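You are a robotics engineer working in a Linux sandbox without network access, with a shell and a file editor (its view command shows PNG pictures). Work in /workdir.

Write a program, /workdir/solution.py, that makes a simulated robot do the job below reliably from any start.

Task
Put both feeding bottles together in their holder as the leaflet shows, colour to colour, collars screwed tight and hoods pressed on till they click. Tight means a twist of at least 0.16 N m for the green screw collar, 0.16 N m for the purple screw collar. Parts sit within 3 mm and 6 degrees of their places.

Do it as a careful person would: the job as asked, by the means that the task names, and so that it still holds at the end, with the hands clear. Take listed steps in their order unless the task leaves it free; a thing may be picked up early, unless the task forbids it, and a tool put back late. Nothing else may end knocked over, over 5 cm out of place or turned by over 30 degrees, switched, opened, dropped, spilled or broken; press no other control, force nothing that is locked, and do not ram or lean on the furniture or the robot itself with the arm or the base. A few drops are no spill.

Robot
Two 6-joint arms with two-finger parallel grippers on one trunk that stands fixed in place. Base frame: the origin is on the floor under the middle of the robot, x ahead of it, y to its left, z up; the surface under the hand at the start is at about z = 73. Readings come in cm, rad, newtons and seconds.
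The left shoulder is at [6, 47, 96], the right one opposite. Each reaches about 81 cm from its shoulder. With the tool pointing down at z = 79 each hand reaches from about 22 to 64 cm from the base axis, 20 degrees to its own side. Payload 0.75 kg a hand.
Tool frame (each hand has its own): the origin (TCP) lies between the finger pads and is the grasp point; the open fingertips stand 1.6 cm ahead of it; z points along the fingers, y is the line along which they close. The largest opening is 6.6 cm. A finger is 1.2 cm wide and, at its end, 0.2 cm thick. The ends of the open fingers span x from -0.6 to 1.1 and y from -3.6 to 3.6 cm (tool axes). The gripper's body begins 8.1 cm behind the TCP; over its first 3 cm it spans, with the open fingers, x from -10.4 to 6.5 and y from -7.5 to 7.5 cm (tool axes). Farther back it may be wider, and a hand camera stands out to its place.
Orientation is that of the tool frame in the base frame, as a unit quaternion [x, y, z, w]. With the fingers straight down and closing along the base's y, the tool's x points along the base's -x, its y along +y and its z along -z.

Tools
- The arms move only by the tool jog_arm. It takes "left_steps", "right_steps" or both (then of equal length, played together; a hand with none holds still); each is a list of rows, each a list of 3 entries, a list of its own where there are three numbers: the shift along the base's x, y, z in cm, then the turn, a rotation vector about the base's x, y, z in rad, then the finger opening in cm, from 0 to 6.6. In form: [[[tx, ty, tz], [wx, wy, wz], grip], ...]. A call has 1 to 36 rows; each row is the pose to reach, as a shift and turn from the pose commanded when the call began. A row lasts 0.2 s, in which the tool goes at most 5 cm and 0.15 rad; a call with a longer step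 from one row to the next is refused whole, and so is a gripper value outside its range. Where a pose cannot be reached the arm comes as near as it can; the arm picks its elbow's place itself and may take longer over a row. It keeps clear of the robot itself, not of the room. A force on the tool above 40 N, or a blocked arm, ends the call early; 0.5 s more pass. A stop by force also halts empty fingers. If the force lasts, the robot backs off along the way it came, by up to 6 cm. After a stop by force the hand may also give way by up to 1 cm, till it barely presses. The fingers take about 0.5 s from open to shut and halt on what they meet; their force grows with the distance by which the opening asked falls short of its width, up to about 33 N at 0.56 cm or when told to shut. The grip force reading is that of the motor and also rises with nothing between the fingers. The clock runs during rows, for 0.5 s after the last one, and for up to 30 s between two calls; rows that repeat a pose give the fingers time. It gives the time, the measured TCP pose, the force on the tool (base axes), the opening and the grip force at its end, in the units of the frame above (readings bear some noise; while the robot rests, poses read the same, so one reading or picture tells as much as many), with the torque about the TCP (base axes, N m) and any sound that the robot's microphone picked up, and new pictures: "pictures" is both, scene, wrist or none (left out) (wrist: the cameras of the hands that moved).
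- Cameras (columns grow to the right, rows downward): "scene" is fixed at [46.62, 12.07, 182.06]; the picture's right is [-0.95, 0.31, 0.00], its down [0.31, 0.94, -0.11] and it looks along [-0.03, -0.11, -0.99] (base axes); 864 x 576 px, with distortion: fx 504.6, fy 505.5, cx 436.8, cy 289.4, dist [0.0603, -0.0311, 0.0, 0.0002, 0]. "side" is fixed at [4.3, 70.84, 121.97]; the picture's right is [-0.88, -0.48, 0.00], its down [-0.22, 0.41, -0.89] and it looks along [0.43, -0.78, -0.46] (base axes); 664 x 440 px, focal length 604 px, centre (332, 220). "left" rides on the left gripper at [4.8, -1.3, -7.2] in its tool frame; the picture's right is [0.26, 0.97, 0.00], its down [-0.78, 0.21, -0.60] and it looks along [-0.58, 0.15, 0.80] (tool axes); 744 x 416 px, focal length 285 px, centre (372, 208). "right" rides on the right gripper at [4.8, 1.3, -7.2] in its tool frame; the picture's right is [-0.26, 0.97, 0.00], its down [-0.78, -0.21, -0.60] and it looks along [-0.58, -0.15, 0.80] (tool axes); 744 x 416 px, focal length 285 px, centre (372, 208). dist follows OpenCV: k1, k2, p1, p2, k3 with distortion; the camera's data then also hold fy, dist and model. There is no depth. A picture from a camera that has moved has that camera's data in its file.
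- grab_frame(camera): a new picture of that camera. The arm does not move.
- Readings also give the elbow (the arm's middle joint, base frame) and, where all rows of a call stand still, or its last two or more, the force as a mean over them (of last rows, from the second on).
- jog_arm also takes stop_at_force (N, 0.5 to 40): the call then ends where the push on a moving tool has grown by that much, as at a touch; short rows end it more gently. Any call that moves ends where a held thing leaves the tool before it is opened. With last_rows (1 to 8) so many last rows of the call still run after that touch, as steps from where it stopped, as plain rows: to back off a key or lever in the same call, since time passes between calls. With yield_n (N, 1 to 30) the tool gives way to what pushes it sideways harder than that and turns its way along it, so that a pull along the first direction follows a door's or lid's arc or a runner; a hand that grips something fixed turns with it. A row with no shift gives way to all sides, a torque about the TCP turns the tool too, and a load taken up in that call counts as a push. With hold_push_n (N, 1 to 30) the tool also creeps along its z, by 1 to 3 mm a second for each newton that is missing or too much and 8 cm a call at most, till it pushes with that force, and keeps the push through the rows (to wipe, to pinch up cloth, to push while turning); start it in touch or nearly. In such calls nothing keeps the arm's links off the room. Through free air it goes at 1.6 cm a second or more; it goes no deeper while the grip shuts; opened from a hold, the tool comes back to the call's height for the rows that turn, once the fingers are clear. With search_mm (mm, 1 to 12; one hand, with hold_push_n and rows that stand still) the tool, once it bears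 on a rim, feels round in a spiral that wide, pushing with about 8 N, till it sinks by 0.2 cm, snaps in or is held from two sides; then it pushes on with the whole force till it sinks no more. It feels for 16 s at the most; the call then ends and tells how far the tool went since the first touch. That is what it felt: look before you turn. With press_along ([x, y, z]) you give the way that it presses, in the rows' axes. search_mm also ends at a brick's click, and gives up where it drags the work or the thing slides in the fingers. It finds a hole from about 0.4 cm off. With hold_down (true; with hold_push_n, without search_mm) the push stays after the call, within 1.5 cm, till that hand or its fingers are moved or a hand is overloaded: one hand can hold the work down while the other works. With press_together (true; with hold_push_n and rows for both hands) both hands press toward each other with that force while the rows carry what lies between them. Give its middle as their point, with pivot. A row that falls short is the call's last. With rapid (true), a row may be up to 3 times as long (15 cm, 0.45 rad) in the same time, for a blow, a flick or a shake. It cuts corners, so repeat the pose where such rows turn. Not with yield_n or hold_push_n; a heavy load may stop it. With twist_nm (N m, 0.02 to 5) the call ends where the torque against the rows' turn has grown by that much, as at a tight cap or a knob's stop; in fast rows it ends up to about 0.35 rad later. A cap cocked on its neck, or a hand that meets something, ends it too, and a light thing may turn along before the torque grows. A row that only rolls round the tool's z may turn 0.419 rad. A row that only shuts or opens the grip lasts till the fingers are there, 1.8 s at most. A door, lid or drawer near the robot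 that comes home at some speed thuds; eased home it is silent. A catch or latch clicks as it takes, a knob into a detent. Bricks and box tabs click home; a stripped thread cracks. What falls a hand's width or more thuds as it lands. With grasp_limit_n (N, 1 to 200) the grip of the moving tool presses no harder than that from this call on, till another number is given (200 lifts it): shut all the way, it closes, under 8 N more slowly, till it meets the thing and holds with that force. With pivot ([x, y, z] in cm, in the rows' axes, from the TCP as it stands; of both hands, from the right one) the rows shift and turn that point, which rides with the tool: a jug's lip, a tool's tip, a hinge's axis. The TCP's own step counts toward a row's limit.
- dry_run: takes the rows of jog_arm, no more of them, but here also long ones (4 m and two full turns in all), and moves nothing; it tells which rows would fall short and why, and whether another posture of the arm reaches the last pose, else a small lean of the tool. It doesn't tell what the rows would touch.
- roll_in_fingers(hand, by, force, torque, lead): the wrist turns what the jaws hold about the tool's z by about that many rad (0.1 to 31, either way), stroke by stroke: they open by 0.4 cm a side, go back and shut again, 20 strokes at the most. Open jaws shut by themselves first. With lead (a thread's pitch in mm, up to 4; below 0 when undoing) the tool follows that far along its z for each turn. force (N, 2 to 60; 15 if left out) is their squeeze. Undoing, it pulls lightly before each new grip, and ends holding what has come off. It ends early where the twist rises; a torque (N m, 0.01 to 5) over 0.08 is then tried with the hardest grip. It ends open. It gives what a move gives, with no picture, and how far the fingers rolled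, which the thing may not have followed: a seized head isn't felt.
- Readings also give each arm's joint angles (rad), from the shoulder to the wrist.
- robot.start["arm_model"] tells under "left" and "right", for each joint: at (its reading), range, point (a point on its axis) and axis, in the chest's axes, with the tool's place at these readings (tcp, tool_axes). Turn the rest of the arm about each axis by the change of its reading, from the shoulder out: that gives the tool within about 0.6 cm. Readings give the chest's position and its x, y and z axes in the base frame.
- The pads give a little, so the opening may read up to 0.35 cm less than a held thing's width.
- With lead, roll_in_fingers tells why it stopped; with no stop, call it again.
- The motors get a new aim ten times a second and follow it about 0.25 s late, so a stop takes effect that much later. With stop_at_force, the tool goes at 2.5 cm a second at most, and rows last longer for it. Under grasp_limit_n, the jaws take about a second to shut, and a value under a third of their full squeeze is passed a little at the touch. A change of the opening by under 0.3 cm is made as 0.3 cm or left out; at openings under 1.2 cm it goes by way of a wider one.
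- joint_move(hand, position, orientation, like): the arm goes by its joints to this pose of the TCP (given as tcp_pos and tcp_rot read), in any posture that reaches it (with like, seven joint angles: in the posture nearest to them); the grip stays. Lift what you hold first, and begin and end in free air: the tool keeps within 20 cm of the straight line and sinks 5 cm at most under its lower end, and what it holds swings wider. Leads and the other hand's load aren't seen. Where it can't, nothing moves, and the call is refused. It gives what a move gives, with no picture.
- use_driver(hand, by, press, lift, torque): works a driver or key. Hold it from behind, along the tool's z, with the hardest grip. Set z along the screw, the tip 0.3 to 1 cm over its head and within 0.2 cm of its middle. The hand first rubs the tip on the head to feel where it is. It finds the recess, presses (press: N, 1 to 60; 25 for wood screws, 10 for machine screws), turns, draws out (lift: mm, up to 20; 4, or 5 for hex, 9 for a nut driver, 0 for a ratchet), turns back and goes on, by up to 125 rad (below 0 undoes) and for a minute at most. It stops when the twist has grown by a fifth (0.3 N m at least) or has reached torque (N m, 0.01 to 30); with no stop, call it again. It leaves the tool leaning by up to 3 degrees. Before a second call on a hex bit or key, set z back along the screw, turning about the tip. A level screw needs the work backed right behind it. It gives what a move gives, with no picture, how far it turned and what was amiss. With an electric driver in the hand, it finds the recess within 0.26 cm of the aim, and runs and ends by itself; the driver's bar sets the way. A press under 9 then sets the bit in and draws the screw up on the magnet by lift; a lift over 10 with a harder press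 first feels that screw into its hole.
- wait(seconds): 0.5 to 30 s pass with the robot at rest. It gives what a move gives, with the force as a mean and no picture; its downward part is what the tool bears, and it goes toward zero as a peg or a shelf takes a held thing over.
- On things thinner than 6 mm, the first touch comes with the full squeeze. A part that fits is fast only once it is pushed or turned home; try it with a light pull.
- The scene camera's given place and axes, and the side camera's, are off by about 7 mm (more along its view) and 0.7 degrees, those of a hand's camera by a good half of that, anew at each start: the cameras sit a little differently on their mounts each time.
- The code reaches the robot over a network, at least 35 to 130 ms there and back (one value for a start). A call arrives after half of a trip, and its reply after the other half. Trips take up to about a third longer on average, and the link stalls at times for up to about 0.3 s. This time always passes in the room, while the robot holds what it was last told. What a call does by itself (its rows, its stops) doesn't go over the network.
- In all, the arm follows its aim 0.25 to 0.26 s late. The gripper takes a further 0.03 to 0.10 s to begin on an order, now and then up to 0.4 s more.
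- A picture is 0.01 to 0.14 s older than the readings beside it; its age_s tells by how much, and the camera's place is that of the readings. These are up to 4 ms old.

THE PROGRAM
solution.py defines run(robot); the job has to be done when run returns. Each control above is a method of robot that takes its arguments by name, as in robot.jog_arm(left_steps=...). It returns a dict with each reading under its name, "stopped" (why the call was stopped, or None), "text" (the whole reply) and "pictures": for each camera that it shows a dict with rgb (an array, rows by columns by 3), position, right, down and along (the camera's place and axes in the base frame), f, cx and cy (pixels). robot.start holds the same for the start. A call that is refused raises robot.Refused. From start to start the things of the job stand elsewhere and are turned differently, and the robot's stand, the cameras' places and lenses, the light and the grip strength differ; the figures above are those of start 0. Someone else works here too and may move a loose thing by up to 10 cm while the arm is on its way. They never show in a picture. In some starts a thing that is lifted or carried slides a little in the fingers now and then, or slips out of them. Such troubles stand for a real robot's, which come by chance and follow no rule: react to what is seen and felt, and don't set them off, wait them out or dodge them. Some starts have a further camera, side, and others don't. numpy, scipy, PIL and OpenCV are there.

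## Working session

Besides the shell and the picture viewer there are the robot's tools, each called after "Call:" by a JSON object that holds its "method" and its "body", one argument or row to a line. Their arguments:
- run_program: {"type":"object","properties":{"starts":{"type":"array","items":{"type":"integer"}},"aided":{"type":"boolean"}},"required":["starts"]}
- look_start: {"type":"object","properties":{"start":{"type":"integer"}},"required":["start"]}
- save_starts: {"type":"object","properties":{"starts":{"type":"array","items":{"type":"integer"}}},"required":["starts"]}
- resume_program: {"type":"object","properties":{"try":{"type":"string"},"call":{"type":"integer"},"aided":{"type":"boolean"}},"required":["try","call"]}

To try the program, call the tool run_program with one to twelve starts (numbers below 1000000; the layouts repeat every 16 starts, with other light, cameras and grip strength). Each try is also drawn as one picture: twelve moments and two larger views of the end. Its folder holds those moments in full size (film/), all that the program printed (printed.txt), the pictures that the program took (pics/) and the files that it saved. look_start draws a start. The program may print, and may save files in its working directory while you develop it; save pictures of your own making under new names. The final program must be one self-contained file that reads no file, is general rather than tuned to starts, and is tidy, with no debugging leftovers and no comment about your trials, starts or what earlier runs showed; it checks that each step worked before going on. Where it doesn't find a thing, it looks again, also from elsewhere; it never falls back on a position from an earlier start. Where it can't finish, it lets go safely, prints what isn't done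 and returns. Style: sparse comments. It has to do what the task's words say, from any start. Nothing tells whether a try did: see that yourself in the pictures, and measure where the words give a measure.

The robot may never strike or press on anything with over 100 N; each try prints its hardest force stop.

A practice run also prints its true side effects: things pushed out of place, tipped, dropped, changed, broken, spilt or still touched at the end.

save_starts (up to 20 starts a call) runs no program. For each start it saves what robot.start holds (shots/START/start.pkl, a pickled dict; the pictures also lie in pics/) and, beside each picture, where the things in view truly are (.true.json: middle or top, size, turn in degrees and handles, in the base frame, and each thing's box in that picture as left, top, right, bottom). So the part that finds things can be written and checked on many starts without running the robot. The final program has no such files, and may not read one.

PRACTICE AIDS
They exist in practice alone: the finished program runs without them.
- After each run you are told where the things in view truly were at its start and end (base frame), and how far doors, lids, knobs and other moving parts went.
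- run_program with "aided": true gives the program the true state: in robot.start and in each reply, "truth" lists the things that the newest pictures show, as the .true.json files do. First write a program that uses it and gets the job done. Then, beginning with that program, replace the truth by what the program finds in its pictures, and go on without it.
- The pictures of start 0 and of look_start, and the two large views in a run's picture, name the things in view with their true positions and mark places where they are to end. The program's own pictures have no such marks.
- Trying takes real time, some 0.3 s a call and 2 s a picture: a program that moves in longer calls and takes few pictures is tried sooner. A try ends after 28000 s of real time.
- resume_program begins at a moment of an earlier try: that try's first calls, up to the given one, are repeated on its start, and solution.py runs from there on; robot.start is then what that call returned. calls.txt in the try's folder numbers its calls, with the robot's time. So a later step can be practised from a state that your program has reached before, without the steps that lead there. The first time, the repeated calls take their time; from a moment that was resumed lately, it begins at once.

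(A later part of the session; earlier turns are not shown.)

View /tmp/a.png

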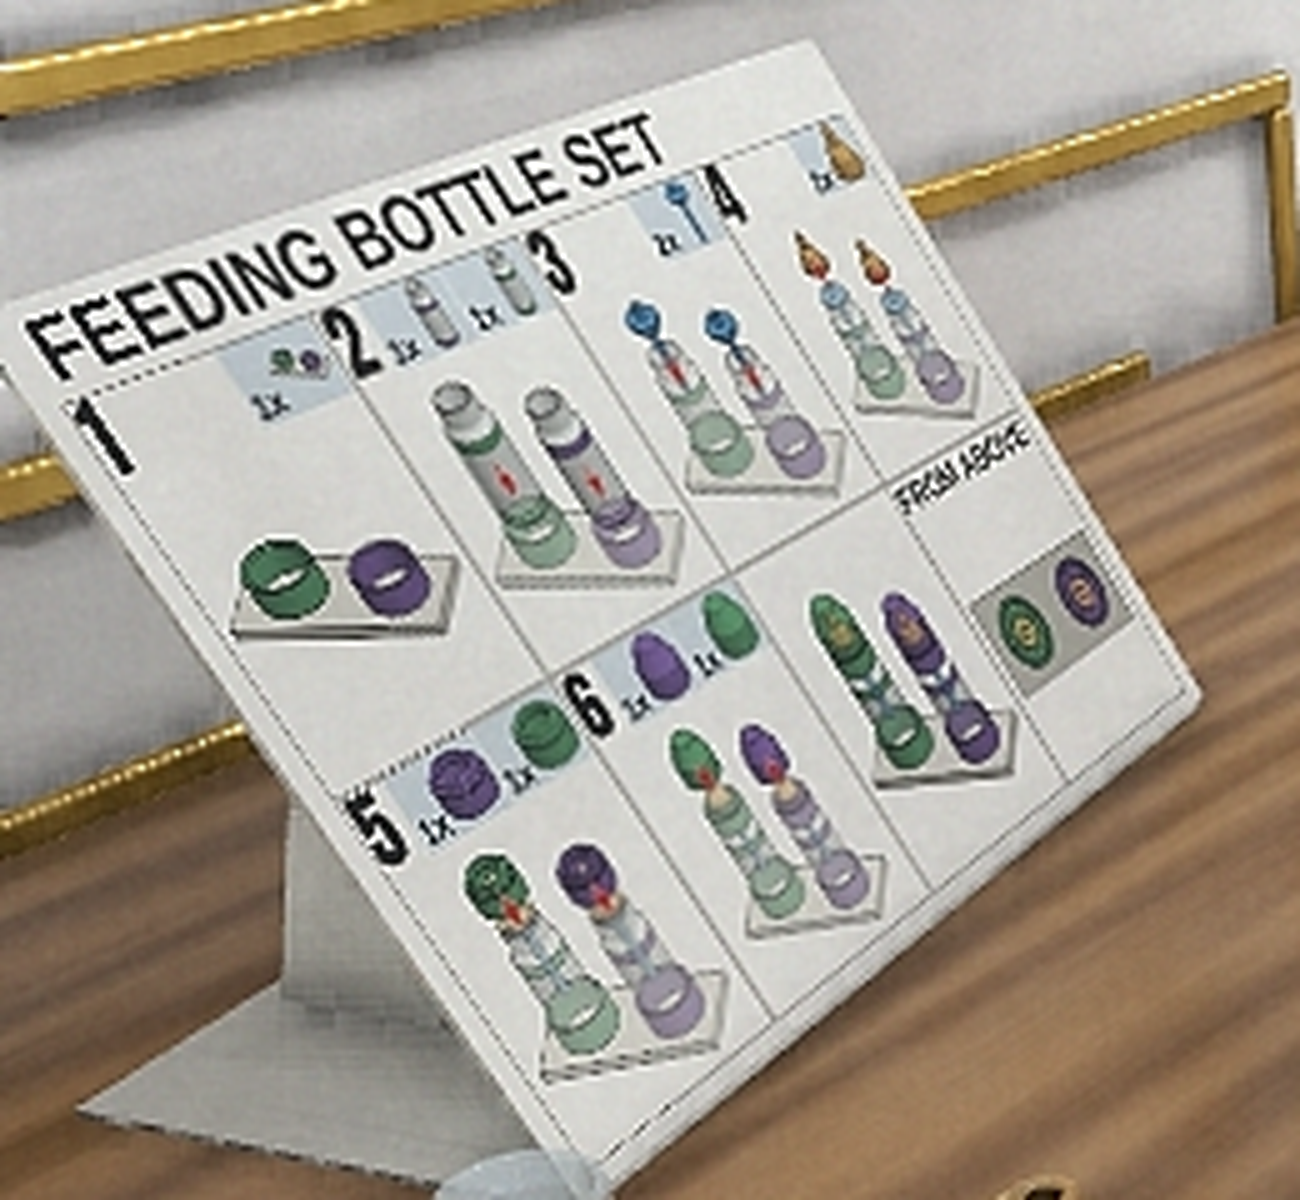

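View /tmp/b.png

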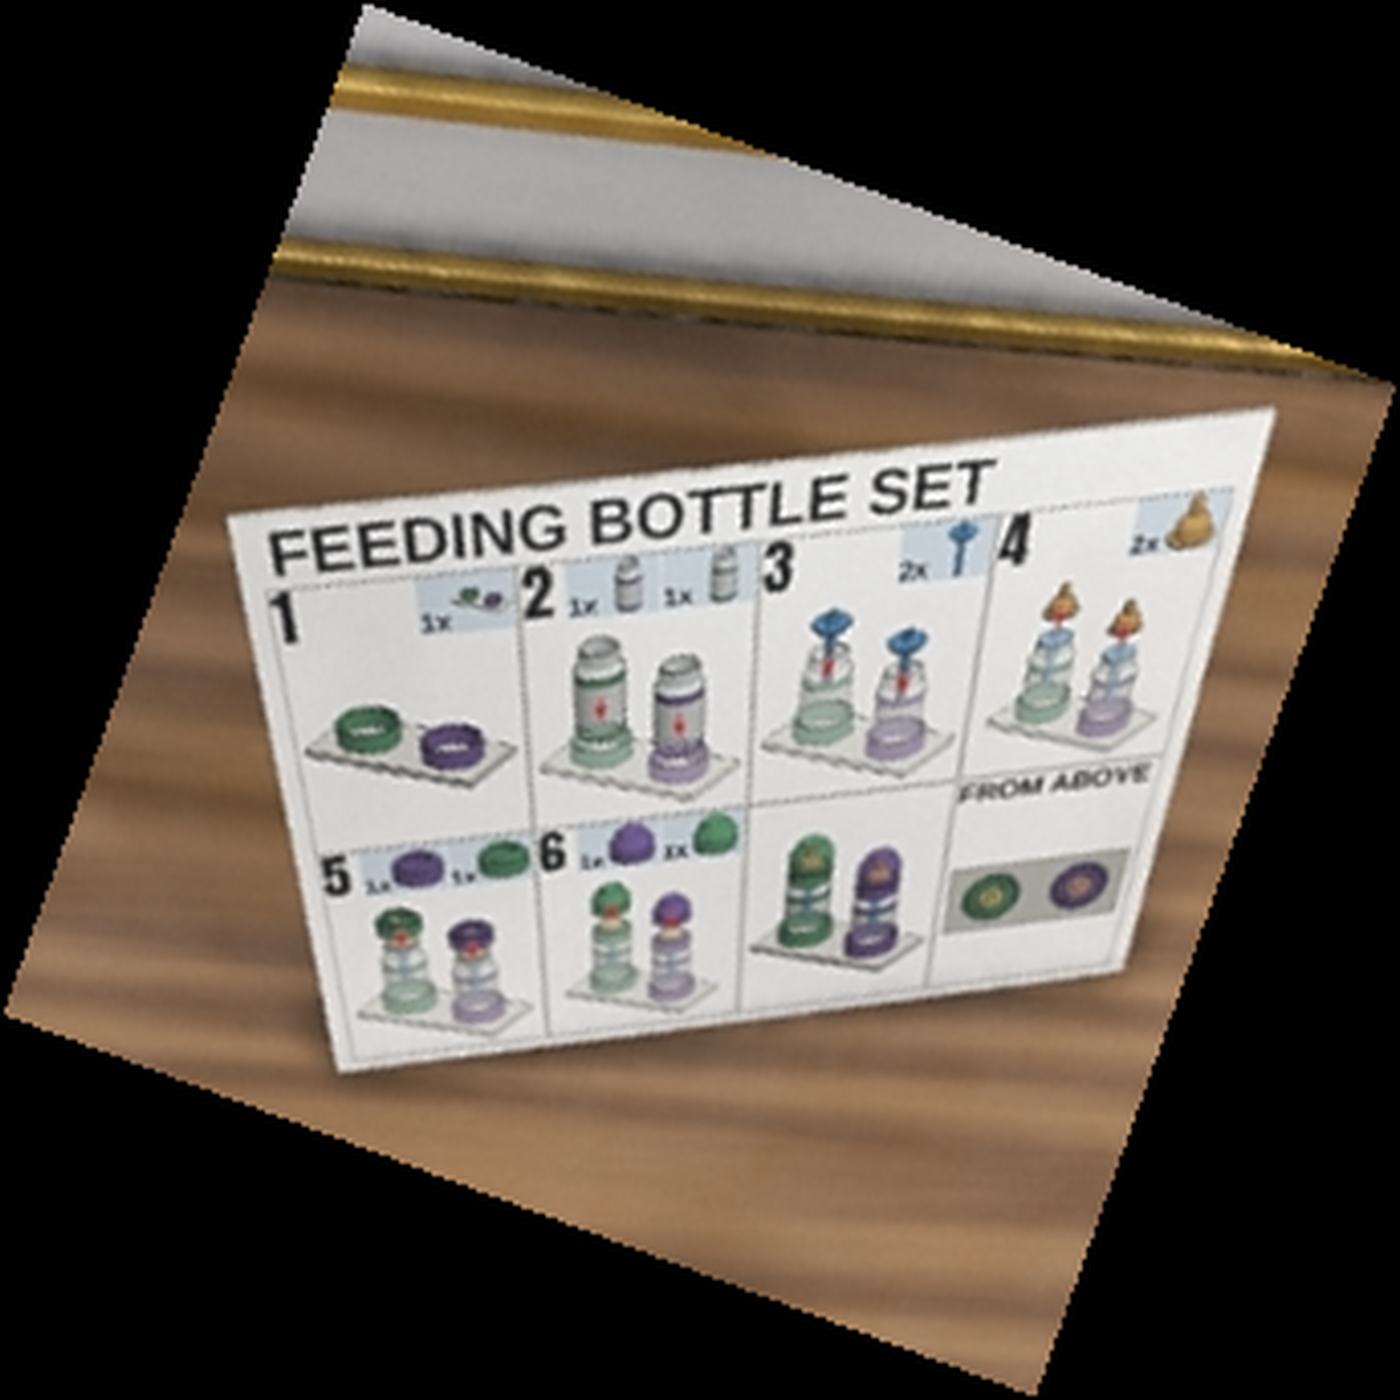

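```bash
cd /workdir; python3 -c "
import json,pickle
for s in range(16):
    d=json.load(open(f'shots/{s}/pics/000_scene.true.json'))
    st=pickle.load(open(f'shots/{s}/start.pkl','rb'))
    print('---',s, st['left_tcp_pos'], st['right_tcp_pos'], st['chest position'], st['pictures']['scene']['position'], st['pictures']['scene']['f'], st['pictures']['left']['f'], list(st['pictures']))
    for t in d['things']:
        print('  %-22s'%t['name'],t['centre'],t['size'],t['yaw'],t['tilt'],t['foot_top_z'])
"
python3 -c "
from PIL import Image
for g in range(4):
    W=Image.new('RGB',(1728,1152))
    for i in range(4):
        im=Image.open(f'shots/{g*4+i}/pics/000_scene.png'); W.paste(im,((i%2)*864,(i//2)*576))
    W.save(f'/tmp/g{g}.png')
"
```

```text
--- 0 [34.21, 8.96, 103.62] [36.38, -29.27, 101.19] [0.01, 0.0, 95.99] [ 46.62  12.07 182.06] 504.6 285.4 ['scene', 'right', 'left', 'side']
  twin bottle holder     [41.1, -13.9, 74.8] [19.0, 8.5, 3.5] -23.0 0 [73.0, 76.5]
  green banded bottle    [56.8, 31.3, 79.2] [5.1, 5.1, 10.8] 62.0 0 [73.8, 84.6]
  blue vent tube         [43.9, 36.9, 77.4] [3.9, 3.9, 8.8] 20.0 0 [73.0, 81.8]
  amber teat             [56.2, 20.0, 75.8] [3.9, 3.9, 4.0] 104.0 0 [73.8, 77.8]
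  purple banded bottle   [54.0, -40.2, 79.2] [5.1, 5.1, 10.8] 28.0 0 [73.8, 84.6]
  blue vent tube         [35.1, -25.4, 77.4] [3.9, 3.9, 8.8] -7.0 0 [73.0, 81.8]
  amber teat             [51.3, -28.0, 75.8] [3.9, 3.9, 4.0] 159.0 0 [73.8, 77.8]
  green screw collar     [38.7, 22.6, 75.1] [5.0, 5.0, 2.6] 10.0 0 [73.8, 76.5]
  green teat hood        [46.0, 28.5, 75.9] [4.9, 4.9, 4.3] -90.0 0 [73.8, 78.1]
  purple screw collar    [48.5, -46.1, 75.1] [5.0, 5.0, 2.6] -119.0 0 [73.8, 76.5]
  purple teat hood       [40.8, -42.3, 75.6] [4.9, 4.9, 4.3] 108.0 13 [72.9, 78.4]
  purple bottle board    [54.4, -38.4, 74.9] [20.0, 21.0, 3.8] -113.0 0 [73.0, 76.8]
  green bottle board     [48.5, 22.0, 74.9] [20.0, 21.0, 3.8] -90.0 0 [73.0, 76.8]
--- 1 [39.25, 14.14, 97.07] [33.18, -11.94, 102.97] [-0.02, 0.0, 95.99] [ 27.02 -15.1  185.75] 508.4 285.4 ['scene', 'right', 'left', 'side']
  twin bottle holder     [41.4, -4.6, 74.8] [19.0, 8.5, 3.5] -50.0 0 [73.0, 76.5]
  green banded bottle    [49.3, 30.1, 79.2] [5.1, 5.1, 10.8] -50.0 0 [73.8, 84.6]
  blue vent tube         [42.2, 42.0, 77.4] [3.9, 3.9, 8.8] 108.0 0 [73.0, 81.8]
  amber teat             [58.0, 28.2, 75.8] [3.9, 3.9, 4.0] -7.0 0 [73.8, 77.8]
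  purple banded bottle   [66.7, -25.8, 75.5] [5.1, 5.1, 10.8] 101.0 90 [71.9, 79.2]
  blue vent tube         [63.0, -44.4, 77.4] [3.9, 3.9, 8.8] 100.0 0 [73.0, 81.8]
  amber teat             [36.9, -20.9, 75.6] [3.9, 3.9, 4.0] -91.0 22 [72.9, 78.2]
  green screw collar     [37.9, 23.8, 75.0] [5.0, 5.0, 2.6] -17.0 18 [72.8, 77.2]
  green teat hood        [55.1, 41.9, 75.1] [4.9, 4.9, 4.3] 128.0 0 [73.0, 77.3]
  purple screw collar    [33.1, -29.3, 74.3] [5.0, 5.0, 2.6] 165.0 0 [73.0, 75.7]
  purple teat hood       [41.7, -36.1, 75.9] [4.9, 4.9, 4.3] 125.0 0 [73.8, 78.1]
  green bottle board     [48.9, 25.5, 74.9] [20.0, 21.0, 3.8] -88.0 0 [73.0, 76.8]
  purple bottle board    [49.0, -28.4, 74.9] [20.0, 21.0, 3.8] -85.0 0 [73.0, 76.8]
--- 2 [33.94, 9.77, 98.32] [42.9, -36.66, 100.43] [0.01, -0.0, 96.0] [ 22.23 -19.4  186.12] 601.3 285.4 ['scene', 'right', 'left', 'side']
  twin bottle holder     [52.7, -7.1, 74.8] [19.0, 8.5, 3.5] 158.0 0 [73.0, 76.5]
  green banded bottle    [51.2, 21.2, 79.2] [5.1, 5.1, 10.8] -176.0 0 [73.8, 84.6]
  blue vent tube         [42.2, 18.7, 78.2] [3.9, 3.9, 8.8] -155.0 0 [73.8, 82.6]
  amber teat             [40.1, 11.2, 75.8] [3.9, 3.9, 4.0] 41.0 0 [73.8, 77.8]
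  purple banded bottle   [65.4, -46.6, 78.4] [5.1, 5.1, 10.8] 173.0 0 [73.0, 83.8]
  blue vent tube         [54.7, -21.5, 77.4] [3.9, 3.9, 8.8] 19.0 0 [73.0, 81.8]
  amber teat             [35.3, -21.7, 75.0] [3.9, 3.9, 4.0] -72.0 0 [73.0, 77.0]
  green screw collar     [52.3, 35.4, 74.3] [5.0, 5.0, 2.6] 13.0 0 [73.0, 75.7]
  green teat hood        [42.2, 36.5, 75.1] [4.9, 4.9, 4.3] -16.0 0 [73.0, 77.3]
  purple screw collar    [47.7, -38.7, 75.1] [5.0, 5.0, 2.6] 101.0 0 [73.8, 76.5]
  purple teat hood       [36.7, -44.4, 75.6] [4.9, 4.9, 4.3] -16.0 11 [72.9, 78.2]
  purple bottle board    [49.5, -36.0, 74.9] [20.0, 21.0, 3.8] -90.0 0 [73.0, 76.8]
  green bottle board     [48.4, 17.4, 74.9] [20.0, 21.0, 3.8] -96.0 0 [73.0, 76.8]
--- 3 [35.27, 1.22, 101.15] [37.04, -40.12, 98.79] [-0.0, 0.01, 96.01] [ 18.09  -6.94 183.53] 614.9 285.4 ['scene', 'right', 'left', 'side']
  twin bottle holder     [45.3, -13.5, 74.8] [19.0, 8.5, 3.5] 148.0 0 [73.0, 76.5]
  green banded bottle    [57.5, 20.7, 79.2] [5.1, 5.1, 10.8] 60.0 0 [73.8, 84.6]
  blue vent tube         [35.2, 11.0, 77.4] [3.9, 3.9, 8.8] 139.0 0 [73.0, 81.8]
  amber teat             [35.1, 31.1, 75.0] [3.9, 3.9, 4.0] 42.0 0 [73.0, 77.0]
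  purple banded bottle   [65.7, -39.8, 78.4] [5.1, 5.1, 10.8] -178.0 0 [73.0, 83.8]
  blue vent tube         [54.6, -31.3, 78.2] [3.9, 3.9, 8.8] -30.0 0 [73.8, 82.6]
  amber teat             [33.8, -31.9, 75.0] [3.9, 3.9, 4.0] 154.0 0 [73.0, 77.0]
  green screw collar     [52.6, 31.1, 74.3] [5.0, 5.0, 2.6] -177.0 0 [73.0, 75.7]
  green teat hood        [43.6, 31.0, 75.1] [4.9, 4.9, 4.3] -65.0 0 [73.0, 77.3]
  purple screw collar    [36.3, -40.7, 74.3] [5.0, 5.0, 2.6] -112.0 0 [73.0, 75.7]
  purple teat hood       [39.2, -49.5, 75.7] [4.9, 4.9, 4.3] -136.0 14 [72.8, 78.6]
  purple bottle board    [50.0, -40.7, 74.9] [20.0, 21.0, 3.8] -87.0 0 [73.0, 76.8]
  green bottle board     [49.2, 16.2, 74.9] [20.0, 21.0, 3.8] -89.0 0 [73.0, 76.8]
--- 4 [34.62, 6.9, 102.61] [42.28, -36.99, 98.69] [0.0, -0.0, 96.0] [ 51.82   9.43 187.26] 538.5 285.4 ['scene', 'right', 'left', 'side']
  twin bottle holder     [45.3, -6.0, 74.8] [19.0, 8.5, 3.5] -120.0 0 [73.0, 76.5]
  green banded bottle    [58.8, 22.1, 79.2] [5.1, 5.1, 10.8] 15.0 0 [73.8, 84.6]
  blue vent tube         [60.5, 16.1, 78.2] [3.9, 3.9, 8.8] -82.0 0 [73.8, 82.6]
  amber teat             [46.8, 17.0, 75.8] [3.9, 3.9, 4.0] 124.0 0 [73.8, 77.8]
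  purple banded bottle   [68.0, -46.5, 75.5] [5.1, 5.1, 10.8] -101.0 90 [71.9, 79.0]
  blue vent tube         [56.7, -29.8, 78.2] [3.9, 3.9, 8.8] -111.0 0 [73.8, 82.6]
  amber teat             [41.7, -21.1, 75.0] [3.9, 3.9, 4.0] 169.0 0 [73.0, 77.0]
  green screw collar     [58.7, 33.4, 74.8] [5.0, 5.0, 2.6] 10.0 13 [73.0, 76.7]
  green teat hood        [43.6, 26.5, 75.9] [4.9, 4.9, 4.3] -62.0 0 [73.8, 78.1]
  purple screw collar    [40.0, -34.8, 75.1] [5.0, 5.0, 2.6] 107.0 0 [73.8, 76.5]
  purple teat hood       [48.6, -43.7, 75.9] [4.9, 4.9, 4.3] 150.0 0 [73.8, 78.1]
  purple bottle board    [50.0, -38.5, 74.9] [20.0, 21.0, 3.8] -97.0 0 [73.0, 76.8]
  green bottle board     [53.7, 21.2, 74.9] [20.0, 21.0, 3.8] -82.0 0 [73.0, 76.8]
--- 5 [33.96, 9.74, 98.95] [44.0, -32.92, 97.3] [0.01, -0.0, 96.01] [ 71.01  -0.9  182.14] 699.9 285.4 ['scene', 'right', 'left', 'side']
  twin bottle holder     [53.1, -10.4, 74.8] [19.0, 8.5, 3.5] 118.0 0 [73.0, 76.5]
  green banded bottle    [59.9, 23.7, 79.2] [5.1, 5.1, 10.8] -141.0 0 [73.8, 84.6]
  blue vent tube         [56.8, 32.7, 77.4] [3.9, 3.9, 8.8] 110.0 0 [73.0, 81.8]
  amber teat             [50.1, 30.8, 75.8] [3.9, 3.9, 4.0] 162.0 0 [73.8, 77.8]
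  purple banded bottle   [61.0, -44.9, 79.2] [5.1, 5.1, 10.8] 136.0 0 [73.8, 84.6]
  blue vent tube         [39.4, -25.9, 77.4] [3.9, 3.9, 8.8] 104.0 0 [73.0, 81.8]
  amber teat             [53.5, -30.7, 75.8] [3.9, 3.9, 4.0] 96.0 0 [73.8, 77.8]
  green screw collar     [46.1, 19.0, 75.1] [5.0, 5.0, 2.6] 2.0 0 [73.8, 76.5]
  green teat hood        [63.6, 33.7, 75.6] [4.9, 4.9, 4.3] 81.0 11 [72.9, 78.2]
  purple screw collar    [51.8, -45.3, 75.1] [5.0, 5.0, 2.6] -70.0 0 [73.8, 76.5]
  purple teat hood       [70.5, -39.9, 75.1] [4.9, 4.9, 4.3] -157.0 0 [73.0, 77.3]
  purple bottle board    [54.5, -36.0, 74.9] [20.0, 21.0, 3.8] -90.0 0 [73.0, 76.8]
  green bottle board     [53.5, 22.0, 74.9] [20.0, 21.0, 3.8] -90.0 0 [73.0, 76.8]
--- 6 [28.72, -0.96, 94.2] [40.41, -36.71, 101.37] [0.01, -0.0, 96.01] [  2.29 -10.45 216.28] 762.0 285.4 ['scene', 'right', 'left', 'side']
  twin bottle holder     [41.2, -19.8, 74.8] [19.0, 8.5, 3.5] -18.0 0 [73.0, 76.5]
  green banded bottle    [54.5, 22.0, 79.2] [5.1, 5.1, 10.8] -90.0 0 [73.8, 84.6]
  blue vent tube         [56.9, 30.3, 77.4] [3.9, 3.9, 8.8] 0.0 0 [73.0, 81.8]
  amber teat             [47.4, 17.8, 75.8] [3.9, 3.9, 4.0] -96.0 0 [73.8, 77.8]
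  purple banded bottle   [58.2, -37.7, 79.2] [5.1, 5.1, 10.8] -113.0 0 [73.8, 84.6]
  blue vent tube         [40.4, -32.2, 78.2] [3.9, 3.9, 8.8] 156.0 0 [73.8, 82.6]
  amber teat             [56.1, -55.8, 75.0] [3.9, 3.9, 4.0] 105.0 0 [73.0, 77.0]
  green screw collar     [41.8, 28.5, 74.8] [5.0, 5.0, 2.6] -134.0 13 [72.8, 76.9]
  green teat hood        [34.7, 16.1, 75.1] [4.9, 4.9, 4.3] -79.0 0 [73.0, 77.3]
  purple screw collar    [44.5, -47.4, 75.1] [5.0, 5.0, 2.6] 7.0 0 [73.8, 76.5]
  purple teat hood       [35.0, -44.2, 75.1] [4.9, 4.9, 4.3] -80.0 0 [73.0, 77.3]
  purple bottle board    [50.2, -40.7, 74.9] [20.0, 21.0, 3.8] -89.0 0 [73.0, 76.8]
  green bottle board     [48.5, 17.0, 74.9] [20.0, 21.0, 3.8] -90.0 0 [73.0, 76.8]
--- 7 [28.76, 2.85, 104.27] [36.94, -31.81, 101.68] [-0.01, 0.0, 96.0] [ -5.8  -18.89 214.23] 762.0 285.4 ['scene', 'right', 'left', 'side']
  twin bottle holder     [50.6, -10.2, 74.8] [19.0, 8.5, 3.5] -92.0 0 [73.0, 76.5]
  green banded bottle    [58.1, 13.3, 79.2] [5.1, 5.1, 10.8] -92.0 0 [73.8, 84.6]
  blue vent tube         [38.4, 30.7, 77.4] [3.9, 3.9, 8.8] 96.0 0 [73.0, 81.8]
  amber teat             [54.3, 20.8, 75.8] [3.9, 3.9, 4.0] 8.0 0 [73.8, 77.8]
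  purple banded bottle   [54.7, -49.2, 79.2] [5.1, 5.1, 10.8] 85.0 0 [73.8, 84.6]
  blue vent tube         [55.6, -31.4, 78.2] [3.9, 3.9, 8.8] 40.0 0 [73.8, 82.6]
  amber teat             [33.5, -26.5, 75.0] [3.9, 3.9, 4.0] 142.0 0 [73.0, 77.0]
  green screw collar     [37.1, 14.1, 74.8] [5.0, 5.0, 2.6] -14.0 12 [72.9, 76.7]
  green teat hood        [52.0, 31.1, 75.1] [4.9, 4.9, 4.3] -134.0 0 [73.0, 77.3]
  purple screw collar    [65.9, -45.6, 74.3] [5.0, 5.0, 2.6] -141.0 0 [73.0, 75.7]
  purple teat hood       [34.4, -37.1, 75.1] [4.9, 4.9, 4.3] -41.0 0 [73.0, 77.3]
  purple bottle board    [49.5, -41.0, 74.9] [20.0, 21.0, 3.8] -90.0 0 [73.0, 76.8]
  green bottle board     [49.3, 15.1, 74.9] [20.0, 21.0, 3.8] -94.0 0 [73.0, 76.8]
--- 8 [34.18, 8.72, 97.51] [30.74, -17.5, 107.42] [-0.01, -0.02, 96.0] [ 38.01 -19.23 177.16] 512.0 285.4 ['scene', 'right', 'left', 'side']
  twin bottle holder     [56.3, -10.1, 74.8] [19.0, 8.5, 3.5] -148.0 0 [73.0, 76.5]
  green banded bottle    [57.4, 33.3, 79.2] [5.1, 5.1, 10.8] 12.0 0 [73.8, 84.6]
  blue vent tube         [61.3, 23.3, 78.2] [3.9, 3.9, 8.8] 43.0 0 [73.8, 82.6]
  amber teat             [40.5, 18.4, 75.6] [3.9, 3.9, 4.0] 97.0 24 [72.9, 78.3]
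  purple banded bottle   [71.7, -34.8, 78.4] [5.1, 5.1, 10.8] 14.0 0 [73.0, 83.8]
  blue vent tube         [58.2, -30.2, 78.2] [3.9, 3.9, 8.8] -109.0 0 [73.8, 82.6]
  amber teat             [53.2, -28.4, 75.8] [3.9, 3.9, 4.0] -109.0 0 [73.8, 77.8]
  green screw collar     [50.3, 19.8, 75.1] [5.0, 5.0, 2.6] 69.0 0 [73.8, 76.5]
  green teat hood        [48.2, 36.1, 75.7] [4.9, 4.9, 4.3] -149.0 15 [72.7, 78.7]
  purple screw collar    [39.8, -31.7, 75.1] [5.0, 5.0, 2.6] 23.0 19 [72.7, 77.5]
  purple teat hood       [46.1, -39.2, 75.9] [4.9, 4.9, 4.3] -109.0 0 [73.8, 78.1]
  green bottle board     [52.1, 24.8, 74.9] [20.0, 21.0, 3.8] -91.0 0 [73.0, 76.8]
  purple bottle board    [50.6, -33.9, 74.9] [20.0, 21.0, 3.8] -109.0 0 [73.0, 76.8]
--- 9 [35.59, 21.93, 98.65] [27.91, -7.06, 94.36] [-0.01, -0.01, 96.0] [  1.93  17.3  217.56] 762.0 285.4 ['scene', 'right', 'left', 'side']
  twin bottle holder     [36.2, -1.9, 74.8] [19.0, 8.5, 3.5] 17.0 0 [73.0, 76.5]
  green banded bottle    [37.1, 50.8, 78.4] [5.1, 5.1, 10.8] 84.0 0 [73.0, 83.8]
  blue vent tube         [45.0, 34.0, 78.2] [3.9, 3.9, 8.8] 11.0 0 [73.8, 82.6]
  amber teat             [34.1, 31.9, 75.8] [3.9, 3.9, 4.0] -120.0 0 [73.8, 77.8]
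  purple banded bottle   [61.9, -17.2, 78.4] [5.1, 5.1, 10.8] 123.0 0 [73.0, 83.8]
  blue vent tube         [42.8, -35.7, 77.4] [3.9, 3.9, 8.8] -165.0 0 [73.0, 81.8]
  amber teat             [29.1, -13.4, 75.0] [3.9, 3.9, 4.0] 137.0 0 [73.0, 77.0]
  green screw collar     [30.2, 39.1, 74.9] [5.0, 5.0, 2.6] -53.0 15 [72.8, 77.0]
  green teat hood        [47.2, 50.6, 75.1] [4.9, 4.9, 4.3] 43.0 0 [73.0, 77.3]
  purple screw collar    [59.0, -29.2, 74.3] [5.0, 5.0, 2.6] 5.0 0 [73.0, 75.7]
  purple teat hood       [29.3, -31.5, 75.1] [4.9, 4.9, 4.3] -67.0 0 [73.0, 77.3]
  green bottle board     [40.0, 33.0, 74.9] [20.0, 21.0, 3.8] -120.0 0 [73.0, 76.8]
  purple bottle board    [44.5, -21.0, 74.9] [20.0, 21.0, 3.8] -90.0 0 [73.0, 76.8]
  feeding bottle leaflet [72.7, 15.4, 86.3] [42.0, 19.3, 26.5] -106.0 0 [73.0, 99.5]
--- 10 [33.93, 9.8, 102.24] [45.72, -35.19, 100.49] [-0.01, 0.01, 96.0] [  0.6   12.57 184.04] 625.3 285.4 ['scene', 'right', 'left', 'side']
  twin bottle holder     [44.6, -8.6, 74.8] [19.0, 8.5, 3.5] 80.0 0 [73.0, 76.5]
  green banded bottle    [50.7, 41.2, 78.4] [5.1, 5.1, 10.8] 44.0 0 [73.0, 83.8]
  blue vent tube         [50.1, 32.9, 78.2] [3.9, 3.9, 8.8] -105.0 0 [73.8, 82.6]
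  amber teat             [37.9, 20.5, 75.8] [3.9, 3.9, 4.0] -113.0 0 [73.8, 77.8]
  purple banded bottle   [62.6, -39.4, 75.5] [5.1, 5.1, 10.8] -83.0 90 [72.5, 78.5]
  blue vent tube         [47.5, -23.4, 78.2] [3.9, 3.9, 8.8] -25.0 0 [73.8, 82.6]
  amber teat             [27.4, -22.4, 75.0] [3.9, 3.9, 4.0] 155.0 0 [73.0, 77.0]
  green screw collar     [37.8, 41.3, 74.3] [5.0, 5.0, 2.6] -172.0 0 [73.0, 75.7]
  green teat hood        [30.8, 27.1, 75.6] [4.9, 4.9, 4.3] -96.0 11 [72.9, 78.2]
  purple screw collar    [32.6, -35.4, 75.1] [5.0, 5.0, 2.6] -161.0 19 [72.8, 77.3]
  purple teat hood       [48.0, -35.4, 75.9] [4.9, 4.9, 4.3] 132.0 0 [73.8, 78.1]
  purple bottle board    [43.4, -31.3, 74.9] [20.0, 21.0, 3.8] -88.0 0 [73.0, 76.8]
  green bottle board     [43.5, 27.0, 74.9] [20.0, 21.0, 3.8] -90.0 0 [73.0, 76.8]
--- 11 [27.59, 8.82, 105.76] [29.98, -74.01, 98.16] [0.0, -0.0, 96.0] [  9.15  14.35 228.18] 762.0 285.4 ['scene', 'right', 'left', 'side']
  twin bottle holder     [40.8, -0.6, 74.8] [19.0, 8.5, 3.5] 15.0 0 [73.0, 76.5]
  green banded bottle    [43.7, 22.3, 79.2] [5.1, 5.1, 10.8] 26.0 0 [73.8, 84.6]
  blue vent tube         [38.6, 35.3, 78.2] [3.9, 3.9, 8.8] -59.0 0 [73.8, 82.6]
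  amber teat             [36.0, 20.3, 75.4] [3.9, 3.9, 4.0] 18.0 13 [72.9, 77.9]
  purple banded bottle   [62.5, -41.4, 78.4] [5.1, 5.1, 10.8] -130.0 0 [73.0, 83.8]
  blue vent tube         [44.9, -23.0, 78.2] [3.9, 3.9, 8.8] 61.0 0 [73.8, 82.6]
  amber teat             [34.6, -21.8, 75.0] [3.9, 3.9, 4.0] -27.0 0 [73.0, 77.0]
  green screw collar     [46.3, 41.4, 74.3] [5.0, 5.0, 2.6] 135.0 0 [73.0, 75.7]
  green teat hood        [52.4, 30.8, 75.9] [4.9, 4.9, 4.3] -169.0 0 [73.8, 78.1]
  purple screw collar    [66.1, -26.7, 74.3] [5.0, 5.0, 2.6] -135.0 0 [73.0, 75.7]
  purple teat hood       [51.0, -32.9, 75.9] [4.9, 4.9, 4.3] 60.0 0 [73.8, 78.1]
  green bottle board     [48.5, 27.0, 74.9] [20.0, 21.0, 3.8] -90.0 0 [73.0, 76.8]
--- 12 [34.68, 6.23, 98.51] [34.65, -23.37, 103.21] [-0.01, -0.0, 96.02] [ 46.95  11.76 188.12] 580.2 285.4 ['scene', 'right', 'left', 'side']
  twin bottle holder     [41.8, -1.7, 74.8] [19.0, 8.5, 3.5] 9.0 0 [73.0, 76.5]
  green banded bottle    [37.6, 22.2, 79.2] [5.1, 5.1, 10.8] -117.0 0 [73.8, 84.6]
  blue vent tube         [29.6, 25.9, 77.4] [3.9, 3.9, 8.8] 124.0 0 [73.0, 81.8]
  amber teat             [52.5, 16.0, 75.8] [3.9, 3.9, 4.0] 110.0 0 [73.8, 77.8]
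  purple banded bottle   [61.4, -45.3, 78.4] [5.1, 5.1, 10.8] 52.0 0 [73.0, 83.8]
  blue vent tube         [50.5, -30.0, 78.2] [3.9, 3.9, 8.8] -90.0 0 [73.8, 82.6]
  amber teat             [32.8, -21.8, 75.0] [3.9, 3.9, 4.0] 178.0 0 [73.0, 77.0]
  green screw collar     [50.5, 37.0, 74.3] [5.0, 5.0, 2.6] -168.0 0 [73.0, 75.7]
  green teat hood        [30.0, 17.0, 75.1] [4.9, 4.9, 4.3] 90.0 0 [73.0, 77.3]
  purple screw collar    [32.5, -34.2, 74.8] [5.0, 5.0, 2.6] -34.0 12 [72.8, 76.9]
  purple teat hood       [45.2, -44.9, 75.9] [4.9, 4.9, 4.3] 16.0 0 [73.8, 78.1]
  green bottle board     [43.5, 22.0, 74.9] [20.0, 21.0, 3.8] -90.0 0 [73.0, 76.8]
  purple bottle board    [44.5, -36.0, 74.9] [20.0, 21.0, 3.8] -90.0 0 [73.0, 76.8]
  feeding bottle leaflet [72.9, -2.5, 86.3] [42.0, 19.3, 26.5] -88.0 0 [73.0, 99.5]
--- 13 [34.03, 9.44, 103.6] [44.94, -38.44, 105.51] [0.0, 0.0, 96.0] [ 10.05  12.39 180.64] 545.9 285.4 ['scene', 'right', 'left', 'side']
  twin bottle holder     [49.5, -4.4, 74.8] [19.0, 8.5, 3.5] -114.0 0 [73.0, 76.5]
  green banded bottle    [57.5, 36.7, 78.4] [5.1, 5.1, 10.8] -176.0 0 [73.0, 83.8]
  blue vent tube         [57.4, 24.0, 78.2] [3.9, 3.9, 8.8] -141.0 0 [73.8, 82.6]
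  amber teat             [38.9, 15.2, 75.8] [3.9, 3.9, 4.0] 121.0 0 [73.8, 77.8]
  purple banded bottle   [61.5, -38.3, 79.2] [5.1, 5.1, 10.8] 151.0 0 [73.8, 84.6]
  blue vent tube         [34.5, -28.6, 77.4] [3.9, 3.9, 8.8] 149.0 0 [73.0, 81.8]
  amber teat             [61.9, -49.7, 75.0] [3.9, 3.9, 4.0] -4.0 0 [73.0, 77.0]
  green screw collar     [49.9, 28.2, 75.1] [5.0, 5.0, 2.6] -52.0 0 [73.8, 76.5]
  green teat hood        [39.0, 33.2, 75.6] [4.9, 4.9, 4.3] -145.0 12 [72.9, 78.3]
  purple screw collar    [55.1, -33.2, 75.1] [5.0, 5.0, 2.6] 104.0 0 [73.8, 76.5]
  purple teat hood       [34.1, -38.3, 75.1] [4.9, 4.9, 4.3] 67.0 0 [73.0, 77.3]
  purple bottle board    [55.2, -31.9, 74.9] [20.0, 21.0, 3.8] -120.0 0 [73.0, 76.8]
  green bottle board     [48.5, 22.0, 74.9] [20.0, 21.0, 3.8] -90.0 0 [73.0, 76.8]
--- 14 [34.35, 8.18, 100.72] [37.28, -29.31, 104.64] [0.02, -0.0, 96.0] [ 24.85  -9.84 184.26] 597.3 285.4 ['scene', 'right', 'left', 'side']
  twin bottle holder     [44.6, -9.7, 74.8] [19.0, 8.5, 3.5] -169.0 0 [73.0, 76.5]
  green banded bottle    [55.0, 18.8, 79.2] [5.1, 5.1, 10.8] -98.0 0 [73.8, 84.6]
  blue vent tube         [41.2, 31.8, 77.4] [3.9, 3.9, 8.8] 137.0 0 [73.0, 81.8]
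  amber teat             [53.9, 31.2, 75.0] [3.9, 3.9, 4.0] -94.0 0 [73.0, 77.0]
  purple banded bottle   [63.3, -42.5, 78.4] [5.1, 5.1, 10.8] 154.0 0 [73.0, 83.8]
  blue vent tube         [52.1, -55.7, 77.4] [3.9, 3.9, 8.8] 48.0 0 [73.0, 81.8]
  amber teat             [34.0, -30.2, 75.0] [3.9, 3.9, 4.0] -51.0 0 [73.0, 77.0]
  green screw collar     [56.4, 10.7, 75.1] [5.0, 5.0, 2.6] -157.0 0 [73.8, 76.4]
  green teat hood        [44.7, 14.4, 75.9] [4.9, 4.9, 4.3] 51.0 0 [73.8, 78.1]
  purple screw collar    [34.6, -42.2, 74.3] [5.0, 5.0, 2.6] -113.0 0 [73.0, 75.7]
  purple teat hood       [55.2, -44.7, 75.9] [4.9, 4.9, 4.3] -153.0 0 [73.8, 78.1]
  green bottle board     [48.4, 14.7, 74.9] [20.0, 21.0, 3.8] -98.0 0 [73.0, 76.8]
  purple bottle board    [49.5, -41.0, 74.9] [20.0, 21.0, 3.8] -90.0 0 [73.0, 76.8]
--- 15 [27.67, 8.58, 105.97] [32.04, -72.28, 104.9] [-0.01, -0.0, 95.99] [ -1.52  -0.29 194.92] 762.0 285.4 ['scene', 'right', 'left', 'side']
  twin bottle holder     [40.2, -1.8, 74.8] [19.0, 8.5, 3.5] -76.0 0 [73.0, 76.5]
  green banded bottle    [54.1, 41.5, 79.2] [5.1, 5.1, 10.8] -13.0 0 [73.8, 84.6]
  blue vent tube         [54.5, 26.0, 78.2] [3.9, 3.9, 8.8] -90.0 0 [73.8, 82.6]
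  amber teat             [46.5, 30.9, 75.8] [3.9, 3.9, 4.0] 109.0 0 [73.8, 77.8]
  purple banded bottle   [50.9, -27.3, 79.2] [5.1, 5.1, 10.8] -72.0 0 [73.8, 84.6]
  blue vent tube         [53.2, -19.7, 78.2] [3.9, 3.9, 8.8] -171.0 0 [73.8, 82.6]
  amber teat             [44.3, -19.9, 75.8] [3.9, 3.9, 4.0] -21.0 0 [73.8, 77.8]
  green screw collar     [34.7, 28.3, 74.3] [5.0, 5.0, 2.6] -62.0 0 [73.0, 75.7]
  green teat hood        [35.7, 44.7, 75.1] [4.9, 4.9, 4.3] 138.0 0 [73.0, 77.3]
  purple screw collar    [34.1, -23.1, 74.3] [5.0, 5.0, 2.6] 110.0 0 [73.0, 75.7]
  purple teat hood       [63.8, -26.8, 75.1] [4.9, 4.9, 4.3] 78.0 0 [73.0, 77.3]
  green bottle board     [48.5, 32.0, 74.9] [20.0, 21.0, 3.8] -90.0 0 [73.0, 76.8]
```

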